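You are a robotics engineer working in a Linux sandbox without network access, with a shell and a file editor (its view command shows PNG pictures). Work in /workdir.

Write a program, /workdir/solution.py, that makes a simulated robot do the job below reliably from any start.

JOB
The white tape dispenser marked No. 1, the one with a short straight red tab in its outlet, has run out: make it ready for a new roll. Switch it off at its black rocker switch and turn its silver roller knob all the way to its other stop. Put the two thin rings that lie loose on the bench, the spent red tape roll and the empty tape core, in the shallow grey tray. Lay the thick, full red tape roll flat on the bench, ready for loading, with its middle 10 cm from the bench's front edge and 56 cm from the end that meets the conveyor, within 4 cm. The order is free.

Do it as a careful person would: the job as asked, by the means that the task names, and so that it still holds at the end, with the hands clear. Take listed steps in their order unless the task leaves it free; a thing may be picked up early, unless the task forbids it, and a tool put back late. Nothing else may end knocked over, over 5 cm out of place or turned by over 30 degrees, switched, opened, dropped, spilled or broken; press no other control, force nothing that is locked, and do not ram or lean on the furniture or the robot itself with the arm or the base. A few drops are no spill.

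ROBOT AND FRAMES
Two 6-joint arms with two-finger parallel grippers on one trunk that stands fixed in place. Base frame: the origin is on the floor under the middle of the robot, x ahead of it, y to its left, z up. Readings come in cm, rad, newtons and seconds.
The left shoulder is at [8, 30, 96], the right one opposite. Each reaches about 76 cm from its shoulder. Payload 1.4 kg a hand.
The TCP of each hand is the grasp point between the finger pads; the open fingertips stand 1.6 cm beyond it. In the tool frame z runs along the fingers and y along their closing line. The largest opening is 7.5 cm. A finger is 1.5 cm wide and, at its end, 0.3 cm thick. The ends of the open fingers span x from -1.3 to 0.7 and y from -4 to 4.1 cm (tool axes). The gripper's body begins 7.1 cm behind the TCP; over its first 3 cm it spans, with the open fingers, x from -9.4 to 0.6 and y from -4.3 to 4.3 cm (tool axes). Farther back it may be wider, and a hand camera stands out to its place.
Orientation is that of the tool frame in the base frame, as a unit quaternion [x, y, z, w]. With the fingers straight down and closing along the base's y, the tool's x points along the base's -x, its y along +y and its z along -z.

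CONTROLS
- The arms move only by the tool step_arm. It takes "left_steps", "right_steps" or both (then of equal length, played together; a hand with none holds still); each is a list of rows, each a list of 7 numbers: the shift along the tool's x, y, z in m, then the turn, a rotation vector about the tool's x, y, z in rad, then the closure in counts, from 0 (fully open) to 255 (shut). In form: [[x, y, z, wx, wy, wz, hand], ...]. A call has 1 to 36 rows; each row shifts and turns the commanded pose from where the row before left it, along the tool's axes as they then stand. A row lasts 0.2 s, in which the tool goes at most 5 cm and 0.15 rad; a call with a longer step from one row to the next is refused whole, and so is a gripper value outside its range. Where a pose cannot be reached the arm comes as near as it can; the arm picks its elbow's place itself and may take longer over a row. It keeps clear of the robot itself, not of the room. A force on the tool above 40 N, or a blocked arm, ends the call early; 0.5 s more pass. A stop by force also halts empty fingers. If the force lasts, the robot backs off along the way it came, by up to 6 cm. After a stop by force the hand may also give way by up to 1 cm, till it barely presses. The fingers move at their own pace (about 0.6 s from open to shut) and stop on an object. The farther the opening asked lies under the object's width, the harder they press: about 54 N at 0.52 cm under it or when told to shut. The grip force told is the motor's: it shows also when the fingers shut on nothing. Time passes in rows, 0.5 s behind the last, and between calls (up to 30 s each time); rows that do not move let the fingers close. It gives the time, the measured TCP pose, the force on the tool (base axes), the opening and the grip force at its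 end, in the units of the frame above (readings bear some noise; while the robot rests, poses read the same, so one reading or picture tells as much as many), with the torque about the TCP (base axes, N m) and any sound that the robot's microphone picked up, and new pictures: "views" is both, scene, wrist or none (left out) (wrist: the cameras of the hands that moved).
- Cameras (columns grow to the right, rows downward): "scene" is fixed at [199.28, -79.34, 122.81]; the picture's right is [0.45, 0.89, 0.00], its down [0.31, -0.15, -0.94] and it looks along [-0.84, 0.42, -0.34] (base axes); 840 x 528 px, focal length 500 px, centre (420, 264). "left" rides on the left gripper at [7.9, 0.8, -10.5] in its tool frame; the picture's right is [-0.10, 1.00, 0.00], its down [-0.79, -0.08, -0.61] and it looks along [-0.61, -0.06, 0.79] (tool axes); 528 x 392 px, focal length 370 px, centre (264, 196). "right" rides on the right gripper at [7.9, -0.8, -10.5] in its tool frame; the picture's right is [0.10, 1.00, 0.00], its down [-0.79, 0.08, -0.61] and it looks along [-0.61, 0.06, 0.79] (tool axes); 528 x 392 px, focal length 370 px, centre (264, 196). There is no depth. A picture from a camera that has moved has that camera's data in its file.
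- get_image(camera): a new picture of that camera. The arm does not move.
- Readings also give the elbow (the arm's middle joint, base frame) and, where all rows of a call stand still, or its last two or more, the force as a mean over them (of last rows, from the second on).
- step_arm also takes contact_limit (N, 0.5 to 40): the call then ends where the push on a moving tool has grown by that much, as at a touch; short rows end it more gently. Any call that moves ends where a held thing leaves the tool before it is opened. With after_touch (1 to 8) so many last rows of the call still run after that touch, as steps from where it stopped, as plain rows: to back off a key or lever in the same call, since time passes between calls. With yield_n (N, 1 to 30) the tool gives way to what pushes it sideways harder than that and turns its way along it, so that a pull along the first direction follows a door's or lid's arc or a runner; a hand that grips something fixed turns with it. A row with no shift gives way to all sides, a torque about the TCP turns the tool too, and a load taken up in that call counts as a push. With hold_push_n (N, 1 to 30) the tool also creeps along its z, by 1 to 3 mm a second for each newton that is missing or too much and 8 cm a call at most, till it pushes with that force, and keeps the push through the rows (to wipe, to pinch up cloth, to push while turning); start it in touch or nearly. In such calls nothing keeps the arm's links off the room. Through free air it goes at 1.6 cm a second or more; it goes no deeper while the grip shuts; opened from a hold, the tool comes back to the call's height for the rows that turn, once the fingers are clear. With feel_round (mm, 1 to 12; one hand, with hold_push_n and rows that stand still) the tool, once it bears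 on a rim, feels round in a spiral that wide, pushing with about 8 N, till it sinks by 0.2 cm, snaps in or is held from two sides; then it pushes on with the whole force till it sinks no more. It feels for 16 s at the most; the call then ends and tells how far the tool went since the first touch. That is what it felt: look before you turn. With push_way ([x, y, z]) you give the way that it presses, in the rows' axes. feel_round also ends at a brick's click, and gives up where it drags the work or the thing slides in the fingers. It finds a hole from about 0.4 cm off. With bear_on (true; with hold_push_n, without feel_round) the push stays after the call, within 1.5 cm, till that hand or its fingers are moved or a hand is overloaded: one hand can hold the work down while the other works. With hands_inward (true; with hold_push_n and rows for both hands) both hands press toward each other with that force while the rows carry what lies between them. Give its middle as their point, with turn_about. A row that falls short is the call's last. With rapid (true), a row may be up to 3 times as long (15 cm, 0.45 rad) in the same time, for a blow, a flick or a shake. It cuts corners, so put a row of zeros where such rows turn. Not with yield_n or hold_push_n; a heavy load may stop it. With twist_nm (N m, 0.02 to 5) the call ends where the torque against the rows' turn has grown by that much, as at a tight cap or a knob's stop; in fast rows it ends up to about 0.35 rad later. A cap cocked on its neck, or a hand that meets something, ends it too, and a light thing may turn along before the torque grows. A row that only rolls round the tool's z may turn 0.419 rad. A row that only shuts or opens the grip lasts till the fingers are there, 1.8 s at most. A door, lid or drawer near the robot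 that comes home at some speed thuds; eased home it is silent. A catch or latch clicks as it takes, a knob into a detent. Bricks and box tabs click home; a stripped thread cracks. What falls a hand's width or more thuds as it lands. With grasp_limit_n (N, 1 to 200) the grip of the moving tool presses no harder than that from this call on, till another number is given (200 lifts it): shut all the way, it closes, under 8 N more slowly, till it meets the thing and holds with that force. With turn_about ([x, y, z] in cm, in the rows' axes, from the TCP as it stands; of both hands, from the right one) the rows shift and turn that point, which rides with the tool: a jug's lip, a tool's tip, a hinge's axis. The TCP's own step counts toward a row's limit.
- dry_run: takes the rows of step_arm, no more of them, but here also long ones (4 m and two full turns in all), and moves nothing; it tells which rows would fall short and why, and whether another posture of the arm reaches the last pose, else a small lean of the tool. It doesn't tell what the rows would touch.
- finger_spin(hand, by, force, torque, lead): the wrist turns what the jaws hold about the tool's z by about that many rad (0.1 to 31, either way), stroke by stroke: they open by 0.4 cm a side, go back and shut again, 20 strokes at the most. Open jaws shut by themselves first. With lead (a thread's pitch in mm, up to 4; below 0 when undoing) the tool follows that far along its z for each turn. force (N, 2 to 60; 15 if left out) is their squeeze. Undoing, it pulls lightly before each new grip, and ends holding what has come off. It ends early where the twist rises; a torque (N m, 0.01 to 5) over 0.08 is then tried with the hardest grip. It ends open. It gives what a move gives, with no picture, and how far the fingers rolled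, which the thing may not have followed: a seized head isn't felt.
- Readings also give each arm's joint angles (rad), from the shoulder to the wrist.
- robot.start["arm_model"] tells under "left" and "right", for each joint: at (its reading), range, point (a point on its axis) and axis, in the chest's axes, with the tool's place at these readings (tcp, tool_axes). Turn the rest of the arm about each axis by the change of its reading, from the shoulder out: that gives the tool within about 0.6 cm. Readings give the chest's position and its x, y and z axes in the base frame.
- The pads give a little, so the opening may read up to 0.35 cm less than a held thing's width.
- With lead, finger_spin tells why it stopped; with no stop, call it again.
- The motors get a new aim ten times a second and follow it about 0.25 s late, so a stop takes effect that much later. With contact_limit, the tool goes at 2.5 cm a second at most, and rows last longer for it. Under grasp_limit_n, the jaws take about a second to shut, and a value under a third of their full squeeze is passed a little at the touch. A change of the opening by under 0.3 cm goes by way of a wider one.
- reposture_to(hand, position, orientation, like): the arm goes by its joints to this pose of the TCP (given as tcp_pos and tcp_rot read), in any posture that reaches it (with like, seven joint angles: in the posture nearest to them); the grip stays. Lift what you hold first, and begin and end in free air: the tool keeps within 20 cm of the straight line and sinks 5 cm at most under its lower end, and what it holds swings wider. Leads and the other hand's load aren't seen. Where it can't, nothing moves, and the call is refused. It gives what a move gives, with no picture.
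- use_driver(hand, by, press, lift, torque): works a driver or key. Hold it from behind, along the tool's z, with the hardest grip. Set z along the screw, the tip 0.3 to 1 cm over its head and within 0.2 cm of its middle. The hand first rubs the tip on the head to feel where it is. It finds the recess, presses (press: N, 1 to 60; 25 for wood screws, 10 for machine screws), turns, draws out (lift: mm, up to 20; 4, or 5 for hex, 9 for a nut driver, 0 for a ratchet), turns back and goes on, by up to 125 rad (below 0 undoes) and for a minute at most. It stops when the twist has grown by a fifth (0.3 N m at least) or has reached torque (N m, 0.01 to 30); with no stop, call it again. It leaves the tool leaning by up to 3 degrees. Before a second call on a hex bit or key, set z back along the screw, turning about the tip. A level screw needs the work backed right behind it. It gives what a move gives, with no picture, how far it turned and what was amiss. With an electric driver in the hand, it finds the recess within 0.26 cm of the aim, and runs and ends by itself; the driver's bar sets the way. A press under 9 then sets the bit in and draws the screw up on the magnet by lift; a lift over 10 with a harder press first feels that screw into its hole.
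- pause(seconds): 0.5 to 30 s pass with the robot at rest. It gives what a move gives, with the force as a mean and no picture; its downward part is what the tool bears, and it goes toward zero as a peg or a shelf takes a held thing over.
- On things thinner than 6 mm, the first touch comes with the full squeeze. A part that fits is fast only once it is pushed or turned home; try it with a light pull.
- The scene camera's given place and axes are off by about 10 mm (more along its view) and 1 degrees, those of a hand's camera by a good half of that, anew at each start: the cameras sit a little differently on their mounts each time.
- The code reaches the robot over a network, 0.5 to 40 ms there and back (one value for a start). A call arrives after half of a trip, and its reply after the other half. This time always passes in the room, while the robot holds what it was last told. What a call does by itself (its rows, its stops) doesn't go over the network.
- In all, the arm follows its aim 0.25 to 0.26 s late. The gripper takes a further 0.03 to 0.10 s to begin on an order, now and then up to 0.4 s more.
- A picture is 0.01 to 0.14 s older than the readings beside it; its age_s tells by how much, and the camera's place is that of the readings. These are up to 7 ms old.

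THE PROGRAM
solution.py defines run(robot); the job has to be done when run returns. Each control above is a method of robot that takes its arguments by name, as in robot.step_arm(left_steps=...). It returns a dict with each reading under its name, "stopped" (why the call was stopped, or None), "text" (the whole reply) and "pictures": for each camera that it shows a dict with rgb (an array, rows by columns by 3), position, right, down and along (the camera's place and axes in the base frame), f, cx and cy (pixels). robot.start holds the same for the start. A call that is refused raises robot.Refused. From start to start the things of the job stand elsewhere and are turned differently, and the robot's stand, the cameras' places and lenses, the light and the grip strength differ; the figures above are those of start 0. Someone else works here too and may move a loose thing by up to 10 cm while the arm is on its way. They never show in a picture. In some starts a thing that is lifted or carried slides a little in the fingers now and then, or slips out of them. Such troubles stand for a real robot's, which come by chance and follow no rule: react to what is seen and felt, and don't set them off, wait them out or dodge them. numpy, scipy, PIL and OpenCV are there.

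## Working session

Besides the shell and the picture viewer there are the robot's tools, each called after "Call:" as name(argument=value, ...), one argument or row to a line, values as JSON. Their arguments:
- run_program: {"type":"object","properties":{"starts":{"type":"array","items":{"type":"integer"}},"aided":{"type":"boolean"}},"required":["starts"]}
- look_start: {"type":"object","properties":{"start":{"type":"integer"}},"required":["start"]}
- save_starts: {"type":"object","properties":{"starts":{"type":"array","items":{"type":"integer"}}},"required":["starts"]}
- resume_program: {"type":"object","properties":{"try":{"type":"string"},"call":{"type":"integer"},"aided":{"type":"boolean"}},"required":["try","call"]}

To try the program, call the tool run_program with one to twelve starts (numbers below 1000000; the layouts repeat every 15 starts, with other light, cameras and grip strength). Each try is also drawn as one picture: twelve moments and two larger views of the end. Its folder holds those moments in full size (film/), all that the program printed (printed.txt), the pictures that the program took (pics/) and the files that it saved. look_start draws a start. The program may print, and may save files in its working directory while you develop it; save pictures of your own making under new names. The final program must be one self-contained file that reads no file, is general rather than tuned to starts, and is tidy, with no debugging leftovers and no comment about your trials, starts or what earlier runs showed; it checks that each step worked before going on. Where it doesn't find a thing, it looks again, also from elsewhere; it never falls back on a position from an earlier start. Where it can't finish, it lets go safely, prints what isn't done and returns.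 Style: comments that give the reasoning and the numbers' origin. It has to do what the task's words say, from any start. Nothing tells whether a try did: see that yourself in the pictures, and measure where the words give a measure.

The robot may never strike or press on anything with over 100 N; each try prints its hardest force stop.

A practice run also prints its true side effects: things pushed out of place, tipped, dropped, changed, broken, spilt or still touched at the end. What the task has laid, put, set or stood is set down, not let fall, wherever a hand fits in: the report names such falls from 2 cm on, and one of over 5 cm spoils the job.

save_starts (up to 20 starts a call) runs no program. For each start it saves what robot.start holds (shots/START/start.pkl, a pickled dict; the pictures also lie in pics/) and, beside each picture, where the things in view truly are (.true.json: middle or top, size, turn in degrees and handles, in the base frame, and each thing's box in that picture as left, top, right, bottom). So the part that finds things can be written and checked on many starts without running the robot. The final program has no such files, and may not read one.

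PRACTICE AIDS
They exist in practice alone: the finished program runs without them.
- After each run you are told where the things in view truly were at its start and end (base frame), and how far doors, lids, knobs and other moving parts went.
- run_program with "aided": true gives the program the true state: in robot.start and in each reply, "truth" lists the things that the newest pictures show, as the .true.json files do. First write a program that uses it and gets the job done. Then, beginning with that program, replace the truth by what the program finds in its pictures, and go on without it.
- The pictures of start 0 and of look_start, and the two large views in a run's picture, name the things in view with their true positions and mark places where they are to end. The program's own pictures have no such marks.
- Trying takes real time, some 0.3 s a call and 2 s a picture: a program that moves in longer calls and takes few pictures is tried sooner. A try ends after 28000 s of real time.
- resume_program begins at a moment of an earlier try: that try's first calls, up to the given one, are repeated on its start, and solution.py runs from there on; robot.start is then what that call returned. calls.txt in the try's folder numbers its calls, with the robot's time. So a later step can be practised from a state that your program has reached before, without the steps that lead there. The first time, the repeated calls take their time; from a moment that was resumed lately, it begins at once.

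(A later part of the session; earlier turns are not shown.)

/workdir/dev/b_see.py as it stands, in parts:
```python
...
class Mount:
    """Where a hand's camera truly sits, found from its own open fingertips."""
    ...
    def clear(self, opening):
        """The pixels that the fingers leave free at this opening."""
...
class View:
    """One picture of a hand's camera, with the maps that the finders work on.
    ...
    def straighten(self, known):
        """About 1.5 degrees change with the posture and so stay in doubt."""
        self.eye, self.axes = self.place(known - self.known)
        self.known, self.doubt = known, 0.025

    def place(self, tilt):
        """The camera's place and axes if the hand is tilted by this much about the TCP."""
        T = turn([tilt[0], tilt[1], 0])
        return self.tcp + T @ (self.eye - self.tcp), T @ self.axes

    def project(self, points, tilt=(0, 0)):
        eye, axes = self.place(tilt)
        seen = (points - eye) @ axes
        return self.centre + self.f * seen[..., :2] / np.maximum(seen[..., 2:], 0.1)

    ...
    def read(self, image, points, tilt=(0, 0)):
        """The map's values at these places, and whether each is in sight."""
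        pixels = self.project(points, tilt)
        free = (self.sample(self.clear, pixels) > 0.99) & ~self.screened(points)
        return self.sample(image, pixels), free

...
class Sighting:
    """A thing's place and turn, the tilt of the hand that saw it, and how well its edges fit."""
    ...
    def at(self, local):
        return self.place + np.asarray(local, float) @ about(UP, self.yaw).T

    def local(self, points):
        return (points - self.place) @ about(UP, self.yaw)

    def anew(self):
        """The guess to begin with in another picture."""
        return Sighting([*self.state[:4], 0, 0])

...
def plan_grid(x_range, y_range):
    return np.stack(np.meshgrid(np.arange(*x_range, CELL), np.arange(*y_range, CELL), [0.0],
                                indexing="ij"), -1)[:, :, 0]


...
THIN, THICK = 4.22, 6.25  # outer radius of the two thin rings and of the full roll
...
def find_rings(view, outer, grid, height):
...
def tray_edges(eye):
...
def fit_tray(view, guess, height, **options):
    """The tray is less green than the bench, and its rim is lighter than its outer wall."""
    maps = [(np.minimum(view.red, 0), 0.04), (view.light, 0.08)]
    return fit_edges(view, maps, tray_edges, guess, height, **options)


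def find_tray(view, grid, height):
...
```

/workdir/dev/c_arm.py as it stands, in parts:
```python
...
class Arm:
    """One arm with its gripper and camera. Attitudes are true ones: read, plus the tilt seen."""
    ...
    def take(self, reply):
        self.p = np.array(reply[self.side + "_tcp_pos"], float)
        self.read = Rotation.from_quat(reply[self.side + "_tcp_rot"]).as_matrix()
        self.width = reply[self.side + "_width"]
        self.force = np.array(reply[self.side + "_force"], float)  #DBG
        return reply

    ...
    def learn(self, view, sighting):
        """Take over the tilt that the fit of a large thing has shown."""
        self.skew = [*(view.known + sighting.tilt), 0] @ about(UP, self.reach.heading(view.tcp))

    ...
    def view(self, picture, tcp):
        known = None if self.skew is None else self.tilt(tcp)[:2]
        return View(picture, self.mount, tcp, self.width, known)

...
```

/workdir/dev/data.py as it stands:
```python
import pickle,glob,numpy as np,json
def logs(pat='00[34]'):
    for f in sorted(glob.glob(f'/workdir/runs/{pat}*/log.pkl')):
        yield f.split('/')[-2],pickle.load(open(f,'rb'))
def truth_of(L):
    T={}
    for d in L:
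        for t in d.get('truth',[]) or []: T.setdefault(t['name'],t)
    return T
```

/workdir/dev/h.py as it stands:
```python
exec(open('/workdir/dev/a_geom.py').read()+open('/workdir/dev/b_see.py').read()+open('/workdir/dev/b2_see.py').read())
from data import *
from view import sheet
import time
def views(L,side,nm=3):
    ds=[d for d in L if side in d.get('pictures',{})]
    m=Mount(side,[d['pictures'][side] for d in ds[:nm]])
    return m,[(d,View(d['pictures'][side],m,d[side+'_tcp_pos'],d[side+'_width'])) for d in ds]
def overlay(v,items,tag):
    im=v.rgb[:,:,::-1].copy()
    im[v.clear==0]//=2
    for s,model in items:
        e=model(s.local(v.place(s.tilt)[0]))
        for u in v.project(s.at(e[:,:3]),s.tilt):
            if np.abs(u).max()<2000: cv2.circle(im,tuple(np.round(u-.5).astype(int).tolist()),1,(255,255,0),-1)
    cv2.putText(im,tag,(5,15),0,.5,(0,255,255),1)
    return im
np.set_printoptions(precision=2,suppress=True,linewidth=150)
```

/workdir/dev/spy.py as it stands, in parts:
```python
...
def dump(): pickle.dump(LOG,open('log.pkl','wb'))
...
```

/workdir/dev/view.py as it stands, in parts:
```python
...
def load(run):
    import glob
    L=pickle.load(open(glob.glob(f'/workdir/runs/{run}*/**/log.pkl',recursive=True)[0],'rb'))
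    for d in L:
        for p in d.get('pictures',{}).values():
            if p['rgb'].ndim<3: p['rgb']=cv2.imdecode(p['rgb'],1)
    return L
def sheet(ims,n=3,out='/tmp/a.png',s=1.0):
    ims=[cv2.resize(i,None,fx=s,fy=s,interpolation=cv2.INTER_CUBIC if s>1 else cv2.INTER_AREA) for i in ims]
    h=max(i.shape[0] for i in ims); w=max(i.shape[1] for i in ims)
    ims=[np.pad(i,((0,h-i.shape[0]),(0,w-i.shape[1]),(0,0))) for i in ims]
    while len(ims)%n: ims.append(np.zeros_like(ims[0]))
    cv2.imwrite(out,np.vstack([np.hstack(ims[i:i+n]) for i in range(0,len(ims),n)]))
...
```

Call:
run_program(
  starts=[10],
  aided=true,
)

```text
start 10: the program ran to its end; ended at 135 s after 95 calls; force stops 0; side effects: none; picture: runs/010_start10/film.png
truly, at the start (base frame, cm): first dispenser power switch middle [56.2, -31.1, 93.9], turned to 7.0 degrees (shut -7.0, open 7.0); first dispenser roller knob middle [55.8, -25.3, 94.6], turned to 70.0 degrees (shut -70.0, open 70.0); spent tape roll middle [59.2, -10.7, 79.0], turned 179.0 degrees; waste tray middle [70.0, 9.0, 80.5], turned -90.0 degrees; empty tape core middle [70.4, -8.1, 79.0], turned -78.0 degrees; tape roll middle [63.2, 32.7, 79.0], turned -180.0 degrees; bench dispenser corner top [108.0, -12.0, 78.0], turned -90.0 degrees; tape tab middle [51.1, -25.9, 85.9], its own corners [[48.0, -25.3, 85.6], [48.3, -27.3, 85.6], [54.2, -26.5, 86.0], [53.9, -24.5, 86.0]], 100% lying open; short tape strip middle [52.5, -39.9, 78.8], its own corners [[60.5, -37.9, 74.6], [60.7, -39.9, 74.6], [56.0, -40.5, 86.0], [55.8, -38.5, 86.0]], 56% lying open; second dispenser roller knob middle [57.6, -39.3, 94.6], turned to 70.0 degrees (shut -70.0, open 70.0); first tape dispenser middle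 [63.3, -25.9, 85.7], turned -82.0 degrees; second tape dispenser middle [65.1, -39.9, 85.7], turned -82.0 degrees; first dispenser mode switch middle [69.8, -29.3, 93.9], turned to -7.0 degrees (shut -7.0, open 7.0); first dispenser reel hub middle [71.5, -23.8, 91.0], turned to 0.0 degrees (shut 0.0, open 360.0); second dispenser reel hub middle [73.3, -37.8, 91.0], turned to 0.1 degrees (shut 0.0, open 360.0); second dispenser mode switch middle [71.6, -43.3, 93.9], turned to -7.0 degrees (shut -7.0, open 7.0)
truly, at the end (base frame, cm): first dispenser power switch middle [56.2, -31.1, 93.9], turned to 7.0 degrees (shut -7.0, open 7.0); first dispenser roller knob middle [55.8, -25.3, 94.6], turned to 70.0 degrees (shut -70.0, open 70.0); spent tape roll middle [65.0, 11.5, 79.4], turned -121.0 degrees; waste tray middle [70.4, 8.8, 80.5], turned -90.0 degrees; empty tape core middle [71.4, 4.1, 79.4], turned -87.0 degrees; tape roll middle [63.2, 32.7, 79.0], turned -180.0 degrees; bench dispenser corner top [108.0, -12.0, 78.0], turned -90.0 degrees; tape tab middle [51.1, -25.9, 85.9], its own corners [[48.0, -25.3, 85.6], [48.3, -27.3, 85.6], [54.2, -26.5, 86.0], [53.9, -24.5, 86.0]], 100% lying open; short tape strip middle [52.5, -39.9, 78.8], its own corners [[60.5, -37.9, 74.6], [60.7, -39.9, 74.6], [56.0, -40.5, 86.0], [55.8, -38.5, 86.0]], 56% lying open; second dispenser roller knob middle [57.6, -39.3, 94.6], turned to 70.0 degrees (shut -70.0, open 70.0); first dispenser short length key middle [62.5, -30.2, 93.6], slid to -0.0 (shut 0.0, open 0.2); first tape dispenser middle [63.3, -25.9, 85.7], turned -82.0 degrees; first dispenser long length key middle [64.4, -30.0, 93.6], slid to -0.0 (shut 0.0, open 0.2); tape scrap middle [55.5, -49.9, 78.0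], its own corners [[53.3, -48.5, 78.1], [52.9, -50.2, 78.1], [57.7, -51.3, 78.0], [58.1, -49.5, 78.0]], 100% lying open; second tape dispenser middle [65.1, -39.9, 85.7], turned -82.0 degrees; first dispenser mode switch middle [69.8, -29.3, 93.9], turned to -7.0 degrees (shut -7.0, open 7.0)
truly, parts that move: first dispenser power switch turns from -7 (shut) to 7 (open) degrees: 7 at the start, 7 to 7 on the way, 7 at the end; first dispenser roller knob turns from -70 (shut) to 70 (open) degrees: 70 at the start, 70 to 70 on the way, 70 at the end; second dispenser roller knob turns from -70 (shut) to 70 (open) degrees: 70 at the start, 70 to 70 on the way, 70 at the end; first dispenser mode switch turns from -7 (shut) to 7 (open) degrees: -7 at the start, -7 to -7 on the way, -7 at the end; first dispenser reel hub turns from 0 (shut) to 360 (open) degrees: 0 at the start, 0 to 0 on the way, 0 at the end; second dispenser reel hub turns from 0 (shut) to 360 (open) degrees: 0.1 at the start, 0.1 to 0.1 on the way, 0.1 at the end; second dispenser mode switch turns from -7 (shut) to 7 (open) degrees: -7 at the start, -7 to -7 on the way, -7 at the end; first dispenser tab length key slides from 0 (shut) to 2 (open) mm: -0 at the start, -0 to -0 on the way, -0 at the end
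9.64 93.31] #33 spen[60.6, 13.7, 92.3]1 empt[70.4, -8.1, 79.0]0 tape[63.2, 32.7, 79.0]0 wast[70.0, 9.0, 80.5]0
[61.14  8.65 92.78] #35 spen[62.1, 12.7, 91.8]4 empt[70.4, -8.1, 79.0]0 tape[63.2, 32.7, 79.0]0 wast[70.0, 9.0, 80.5]0
[61.4   8.61 87.48] #37 spen[62.3, 12.6, 86.5]0 empt[70.4, -8.1, 79.0]0 tape[63.2, 32.7, 79.0]0 wast[70.0, 9.0, 80.5]0
   low [ 0.03 -0.09 -0.2 ] [-9.4  4.8  0.4] 0.38 #40 spen[64.6, 11.6, 79.5]1 empt[70.4, -8.1, 79.0]0 tape[63.2, 32.7, 79.0]0 wast[70.0, 9.0, 80.5]0
True
   front 0.88 [52.42 30.44 78.8 ] [ 1.   -0.05  0.  ]
   front 0.97 [53.16  9.54 78.8 ] [ 1.   -0.05  0.  ]
   front 0.87 [53.38 -8.2  78.8 ] [ 1.   -0.05  0.  ]
   survey 3 [(array([70.03,  7.54, 78.8 ]), 0.93, 0.84), (array([69.91, -9.42, 78.76]), 0.97, 0.84), (array([64.92, 10.44, 78.81]), 0.91, 0.89), (array([62.54, 31.63, 79.28]), 0.94, 1.0)]
   pinch 13.2 21.6 [f-1 p20 a170 s49]
   ring [70.46 -8.7  78.75] 0.95 0.5 tip [58.06 -3.22 88.96] #57 spen[64.6, 11.6, 79.4]0 empt[70.4, -8.1, 79.0]0 tape[63.2, 32.7, 79.0]0 wast[70.0, 9.0, 80.5]0
   ring [70.43 -8.66 78.75] 0.96 0.61 tip [62.1  -4.61 85.03] #59 spen[64.6, 11.6, 79.4]0 empt[70.4, -8.1, 79.0]0 tape[63.2, 32.7, 79.0]0 wast[70.0, 9.0, 80.5]0
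   down [-0.12 -0.01  0.07] [-13.4   8.9   3.3]
   shut [ 0.22 -0.1  -0.46] [-4.9  3.9  3.1] 0.23
[63.57 -6.44 87.77] 0.23 #68 spen[64.6, 11.6, 79.4]0 empt[67.4, -7.2, 88.8]51 tape[63.2, 32.7, 79.0]0 wast[70.0, 9.0, 80.5]0
[49.03 14.71 98.49] #70 spen[64.6, 11.6, 79.4]0 empt[50.5, 18.3, 96.6]8 tape[63.2, 32.7, 79.0]0 wast[70.0, 9.0, 80.5]0
[54.15 12.97 93.83] #72 spen[64.6, 11.6, 79.4]0 empt[55.8, 16.5, 91.9]11 tape[63.2, 32.7, 79.0]0 wast[70.0, 9.0, 80.5]0
   place [71.63  3.72 79.15] 8.4 [f-1 p20 a170 s35]
[63.75  6.44 91.68] #75 spen[64.6, 11.6, 79.4]0 empt[67.7, 5.7, 91.9]36 tape[63.2, 32.7, 79.0]0 wast[70.0, 9.0, 80.5]0
[65.07  5.42 90.06] #77 spen[64.6, 11.6, 79.4]0 empt[69.1, 4.8, 90.6]39 tape[63.2, 32.7, 79.0]0 wast[70.0, 9.0, 80.5]0
   low [ 0.51 -0.25  0.62] [-8.4  3.3  2.2] 0.23 #81 spen[64.8, 11.6, 79.4]0 empt[71.3, 3.6, 81.8]39 tape[63.2, 32.7, 79.0]0 wast[70.2, 8.9, 80.5]0
True
   front 0.91 [52.94 30.69 78.75] [ 1.   -0.05  0.  ]
   front 0.99 [53.33  9.39 78.75] [ 1.   -0.05  0.  ]
   front 0.88 [53.37 -7.69 78.75] [ 1.   -0.05  0.  ]
   survey 3 [(array([70.32,  7.37, 78.75]), 1.0, 0.84), (array([71.17,  2.62, 78.45]), 0.87, 1.0), (array([65.08, 10.09, 78.78]), 0.91, 0.89), (array([62.35, 31.66, 79.3 ]), 0.92, 1.0)]
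calls 96 time 134.9 real 196 cpu 18
```

```bash
cd /workdir/dev; head -22 ../runs/010_start10/printed.txt | cut -c1-260; python - <<'E'
from view import *
L=load('010'); print([d['tag'] for d in L if d['pictures']])
E
python view.py 010 '2[4-9],3[0-7],57,59,68,7[0-7]' 4 0.75
```

```text
   mount left [ 0.44 -0.47  0.75] 0.85283977
   front 0.87 [53.07 32.22 78.  ] [ 1.   -0.05  0.  ]
   front 0.96 [53.62 10.83 78.  ] [ 1.   -0.08  0.  ]
   front 0.84 [53.48 -7.81 78.  ] [ 1.   -0.03  0.  ]
   survey 3 [(array([70.21,  7.57, 78.  ]), 0.91, 0.85), (array([ 58.57, -11.49,  78.86]), 0.96, 1.0), (array([70.22, -9.66, 78.21]), 0.97, 0.82), (array([63.46, 31.75, 78.53]), 0.95, 1.0)]
   pinch 0.9 4.1 [f-1 p40 a200 s7]
   ring [ 59.08 -11.01  78.9 ] 0.9 0.9 tip [50.92 -6.2  88.78] #11 spen[59.2, -10.7, 79.0]0 empt[70.4, -8.1, 79.0]0 tape[63.2, 32.7, 79.0]0 wast[70.0, 9.0, 80.5]0
   ring [ 59.1  -11.35  78.8 ] 0.88 1.0 tip [53.08 -8.06 85.04] #13 spen[59.2, -10.7, 79.0]0 empt[70.4, -8.1, 79.0]0 tape[63.2, 32.7, 79.0]0 wast[70.0, 9.0, 80.5]0
   down [ 0.04 -0.23 -0.2 ] [-12.3  10.9   2.2]
   shut [ 0.22 -0.35 -0.26] [-9.4  6.7  2.4] 0.39
[49.27 14.73 99.33] #27 spen[50.4, 18.5, 98.4]23 empt[70.4, -8.1, 79.0]0 tape[63.2, 32.7, 79.0]0 wast[70.0, 9.0, 80.5]0
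[54.52 13.05 93.45] #29 spen[55.7, 16.8, 92.5]21 empt[70.4, -8.1, 79.0]0 tape[63.2, 32.7, 79.0]0 wast[70.0, 9.0, 80.5]0
[59.08 11.53 90.91] #31 spen[60.3, 15.2, 90.0]13 empt[70.4, -8.1, 79.0]0 tape[63.2, 32.7, 79.0]0 wast[70.0, 9.0, 80.5]0
[  inf  6.31  5.97   inf  5.72  5.63  7.96  7.71  7.55   inf 23.93 21.48   inf 23.63 21.63   inf 24.96 22.83   inf  8.6   5.97   inf  8.32  5.63   inf 10.41  7.55]
   place [65.02 11.61 79.2 ] 5.6 [f-1 p40 a260 s0]
[59.71  9.64 93.31] #33 spen[60.6, 13.7, 92.3]1 empt[70.4, -8.1, 79.0]0 tape[63.2, 32.7, 79.0]0 wast[70.0, 9.0, 80.5]0
[61.14  8.65 92.78] #35 spen[62.1, 12.7, 91.8]4 empt[70.4, -8.1, 79.0]0 tape[63.2, 32.7, 79.0]0 wast[70.0, 9.0, 80.5]0
[61.4   8.61 87.48] #37 spen[62.3, 12.6, 86.5]0 empt[70.4, -8.1, 79.0]0 tape[63.2, 32.7, 79.0]0 wast[70.0, 9.0, 80.5]0
   low [ 0.03 -0.09 -0.2 ] [-9.4  4.8  0.4] 0.38 #40 spen[64.6, 11.6, 79.5]1 empt[70.4, -8.1, 79.0]0 tape[63.2, 32.7, 79.0]0 wast[70.0, 9.0, 80.5]0
True
   front 0.88 [52.42 30.44 78.8 ] [ 1.   -0.05  0.  ]
   front 0.97 [53.16  9.54 78.8 ] [ 1.   -0.05  0.  ]
['0', '4', '6', '8', '11', '13', '27', '29', '31', '33', '35', '37', '50', '52', '54', '57', '59', '68', '70', '72', '75', '77', '91', '93', '95']
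```

View /tmp/a.png

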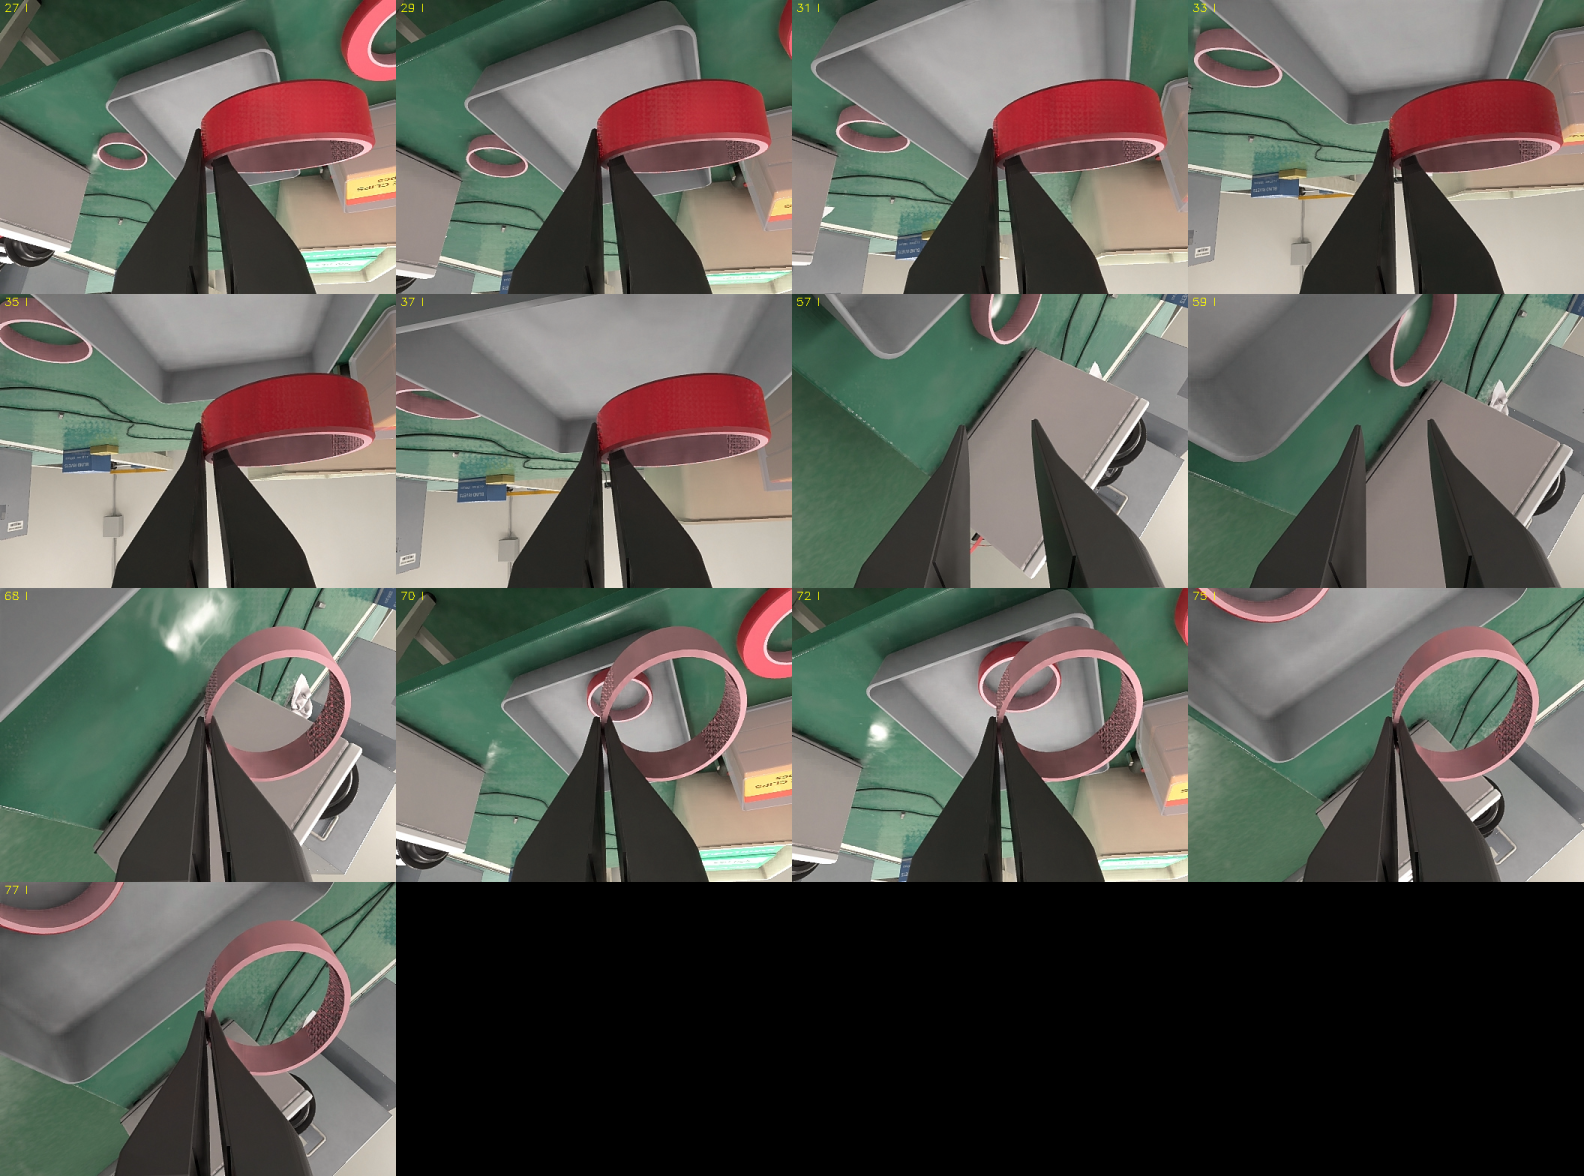

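```bash
cd /workdir/dev; cat > t13.py <<'E'
from h import *
from view import load
exec(open('c_arm.py').read()+open('d_plan.py').read())
L=load('010')
class Rb: start=pickle.load(open('../shots/10/start.pkl','rb'))
A=Arm(Rb,'left'); ds=[d for d in L[1:] if 'left' in d['pictures']]
A.mount=Mount('left',[d['pictures']['left'] for d in ds[:3]])
def V(d): A.take(d); return A.view(d['pictures']['left'],A.p)
v=V(ds[1]); t=find_tray(v,plan_grid((30,90),(-75,65)),(78,.5))[0]; print(t.state,t.fit); A.learn(v,t); print(A.skew)
ims=[]
for d in ds:
    if d['tag'] not in '6 8 27 29 31 33 35 37 70 72 75 77'.split(): continue
    v=V(d); v.clear[cv2.dilate(v.red, np.ones((15, 15))) > 0.1] = 0
    g=Sighting([70.2,7.6,78.4,-0.05,0,0])
    s=fit_tray(v,g,(78.4,.5),reaches=(24, 16, 10, 7, 5, 3, 3),spread=1.2)
    print(d['tag'],s.state,round(s.fit,2),round(s.seen,2))
    ims.append(overlay(v,[(s,tray_edges)],d['tag']))
sheet(ims,4,s=.75)
E
python t13.py
```

```text
[70.19  7.56 77.46 -0.06  0.01  0.01] 0.9139784946236559
[-0.    0.02  0.  ]
6 [70.15  7.54 77.56 -0.06 -0.   -0.  ] 0.98 0.77
8 [70.71  7.21 77.71 -0.04 -0.01  0.01] 1.0 0.53
27 [69.67  8.03 78.12 -0.04 -0.02  0.01] 0.96 0.47
29 [70.01  8.37 78.02 -0.04 -0.01  0.01] 0.98 0.49
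31 [70.18  8.56 78.23 -0.04 -0.02  0.  ] 1.0 0.28
33 [70.09  8.62 78.32 -0.03 -0.01 -0.  ] 1.0 0.25
35 [70.03  8.7  78.28 -0.03 -0.01 -0.  ] 1.0 0.25
37 [70.37  8.4  78.18 -0.05 -0.01 -0.01] 0.92 0.23
70 [69.76  8.11 78.04 -0.04 -0.01  0.01] 1.0 0.49
72 [69.99  8.29 78.07 -0.04 -0.02  0.01] 1.0 0.53
75 [70.17  7.98 78.31 -0.04 -0.01  0.01] 1.0 0.23
77 [70.19  8.03 78.29 -0.04 -0.01  0.01] 1.0 0.2
```

View /tmp/a.png

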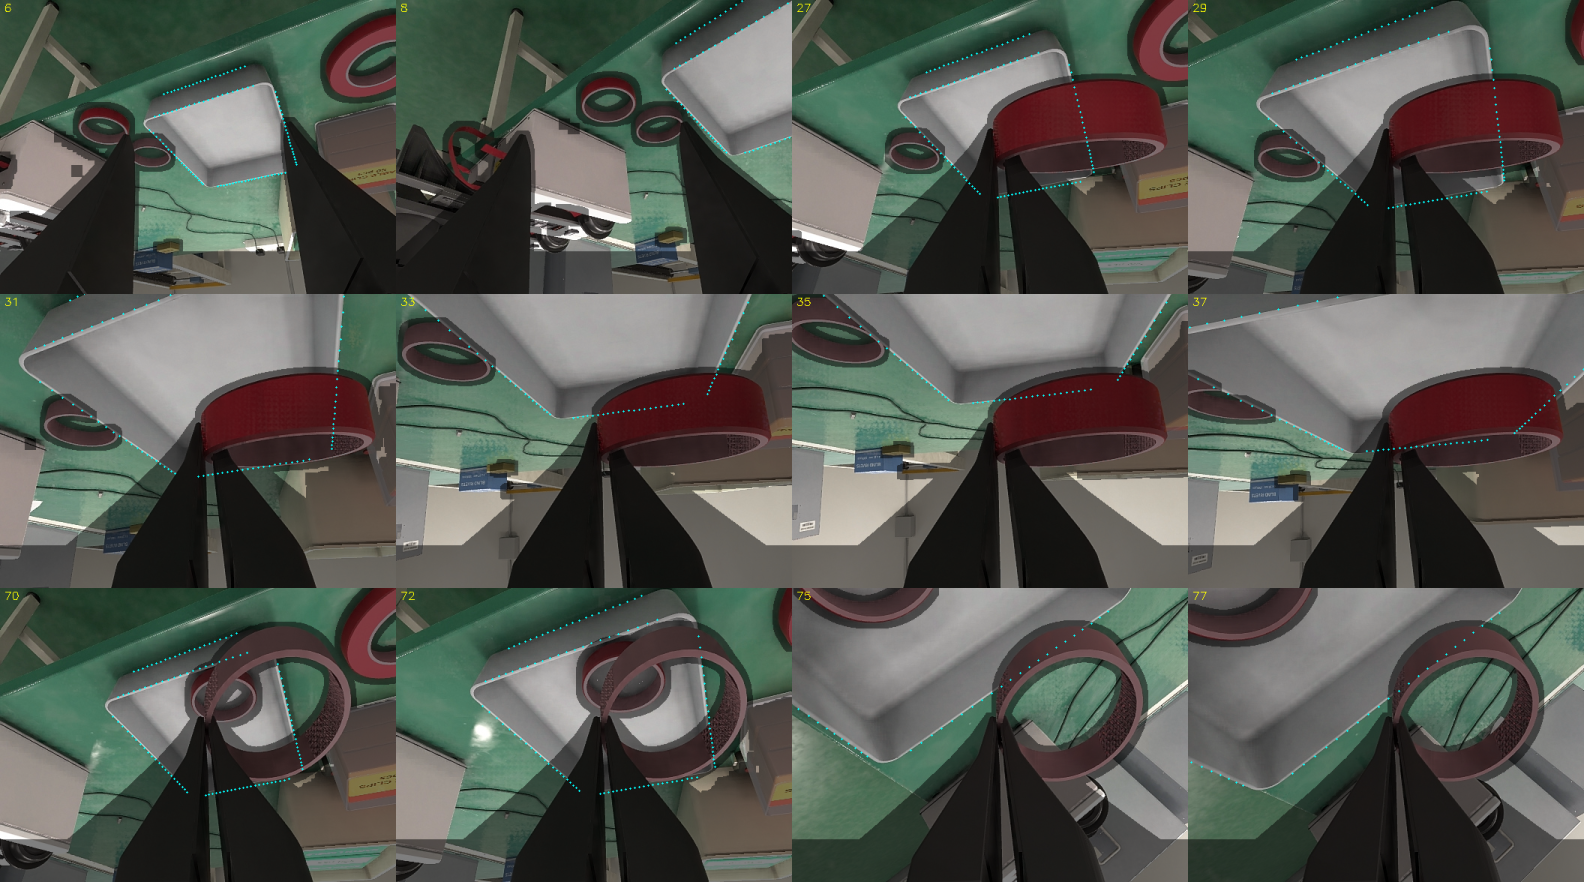

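```bash
cd /workdir/dev; cat > t14.py <<'E'
from h import *
from view import load
exec(open('c_arm.py').read()+open('d_plan.py').read())
data=[]
for run,s in (('010',10),('004_start1/',1),('004_start3',3),('004_start7',7),('004_start13',13),('004_start14',14),('003',8),('007',0)):
    L=load(run.strip('/')) if '/' not in run else pickle.load(open(f'../runs/{run}log.pkl','rb'))
    T=truth_of(L); ds=[d for d in L[1:] if 'left' in d.get('pictures',{}) and 'left_tcp_pos' in d]
    op=[d for d in ds if d['left_width']>7.3]
    if len(op)<3: print(run,len(op)); continue
    m=Mount('left',[d['pictures']['left'] for d in op[:4]])
    for d in op[:8]:
        v=View(d['pictures']['left'],m,d['left_tcp_pos'],d['left_width'])
        t=find_tray(v,plan_grid((30,90),(-35,65)),(78,1.0))
        if t and t[0].seen>.6 and t[0].fit>.8:
            v.straighten(t[0].tilt); v.tray=t[0]
            r=find_rings(v,THIN,plan_grid((30,90),(-35,65)),(78,1.0))+find_rings(v,THICK,plan_grid((30,90),(-35,65)),(78,1.0)); v.tray=None
            data.append((run,v,t[0].anew(),T['waste tray']['centre'])); print(run,d['tag'],t[0].state,round(t[0].fit,2),T['waste tray']['centre'],[round(x.place[2],1) for x in r])
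pickle.dump([(r,v.__dict__,g.state,c) for r,v,g,c in data],open('/tmp/trays.pkl','wb'))
r,v,g,c=data[0]; s=fit_tray(v,g,(78,1)); im=cv2.resize(v.rgb[:,:,::-1],None,fx=4,fy=4,interpolation=cv2.INTER_CUBIC)
e=tray_edges(s.local(v.place(s.tilt)[0])); P=v.project(s.at(e[:,:3]),s.tilt)*4
for u in P: cv2.circle(im,tuple(np.round(u).astype(int).tolist()),2,(255,255,0),-1)
a,b=(P.min(0)-80).astype(int),(P.max(0)+80).astype(int); cv2.imwrite('/tmp/a.png',im[max(a[1],0):b[1],max(a[0],0):b[0]])
E
python t14.py
```

```text
010 6 [70.25  7.59 77.27 -0.06  0.01  0.02] 0.91 [70.0, 9.0, 80.5] [np.float64(79.3), np.float64(78.1), np.float64(79.5)]
010 52 [70.3   7.63 77.14 -0.06  0.01  0.02] 0.91 [70.0, 9.0, 80.5] [np.float64(78.6), np.float64(78.1), np.float64(79.6)]
010 93 [70.57  7.44 77.6  -0.05  0.01  0.01] 0.99 [70.0, 9.0, 80.5] [np.float64(77.8), np.float64(78.5), np.float64(79.6)]
004_start1/ lA [63.68 12.63 77.5  -0.04 -0.03 -0.04] 0.93 [65.0, 14.0, 80.5] [np.float64(78.7)]
004_start1/ lB [65.42 13.29 77.7  -0.05 -0.04 -0.06] 0.96 [65.0, 14.0, 80.5] [np.float64(77.9), np.float64(78.3)]
004_start1/ lT [65.37 13.63 77.51 -0.05 -0.03 -0.05] 0.97 [65.0, 14.0, 80.5] [np.float64(77.9), np.float64(77.8)]
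004_start3 lB [60.16  9.94 77.81  0.03  0.03 -0.06] 0.97 [60.0, 9.0, 80.5] [np.float64(78.0), np.float64(78.4)]
004_start3 lT [60.19 10.64 77.42  0.04  0.03 -0.05] 0.94 [60.0, 9.0, 80.5] [np.float64(77.7), np.float64(78.0)]
004_start7 lA [67.27 11.99 77.51  0.1   0.02  0.02] 0.95 [65.0, 9.0, 80.5] [np.float64(78.0), np.float64(78.9)]
004_start7 lB [65.46 11.05 77.96  0.09  0.04  0.01] 0.97 [65.0, 9.0, 80.5] [np.float64(78.5), np.float64(77.9)]
004_start7 lT [65.2  11.18 77.8   0.1   0.04  0.02] 0.94 [65.0, 9.0, 80.5] [np.float64(78.1), np.float64(78.8)]
004_start13 lA [64.89 19.   77.55 -0.02  0.   -0.  ] 0.95 [65.0, 19.0, 80.5] [np.float64(78.0), np.float64(78.8)]
004_start13 lB [65.22 18.65 78.   -0.02 -0.01  0.  ] 0.96 [65.0, 19.0, 80.5] [np.float64(78.2), np.float64(78.7)]
004_start13 lT [65.39 19.03 77.41 -0.03  0.    0.01] 0.93 [65.0, 19.0, 80.5] [np.float64(78.7), np.float64(77.7), np.float64(79.0)]
004_start14 lA [59.18 17.59 77.66  0.01  0.02 -0.01] 1.0 [58.6, 16.1, 80.5] [np.float64(77.9), np.float64(79.5)]
004_start14 lT [59.04 17.14 77.84  0.02  0.01 -0.  ] 1.0 [58.6, 16.1, 80.5] [np.float64(78.9), np.float64(78.0)]
003 lA [74.43 20.52 76.63  0.09  0.05  0.04] 0.89 [72.9, 18.6, 80.5] [np.float64(77.9), np.float64(78.2), np.float64(78.8)]
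003 lB [72.36 19.55 77.88  0.07  0.07 -0.  ] 0.94 [72.9, 18.6, 80.5] [np.float64(78.0), np.float64(78.6)]
003 lT [73.19 19.19 78.33  0.07  0.07  0.01] 0.87 [72.9, 18.6, 80.5] [np.float64(78.5)]
007 30sup [65.13  8.92 77.79 -0.02 -0.02 -0.02] 0.99 [65.0, 9.0, 80.5] [np.float64(79.3), np.float64(78.0)]
```

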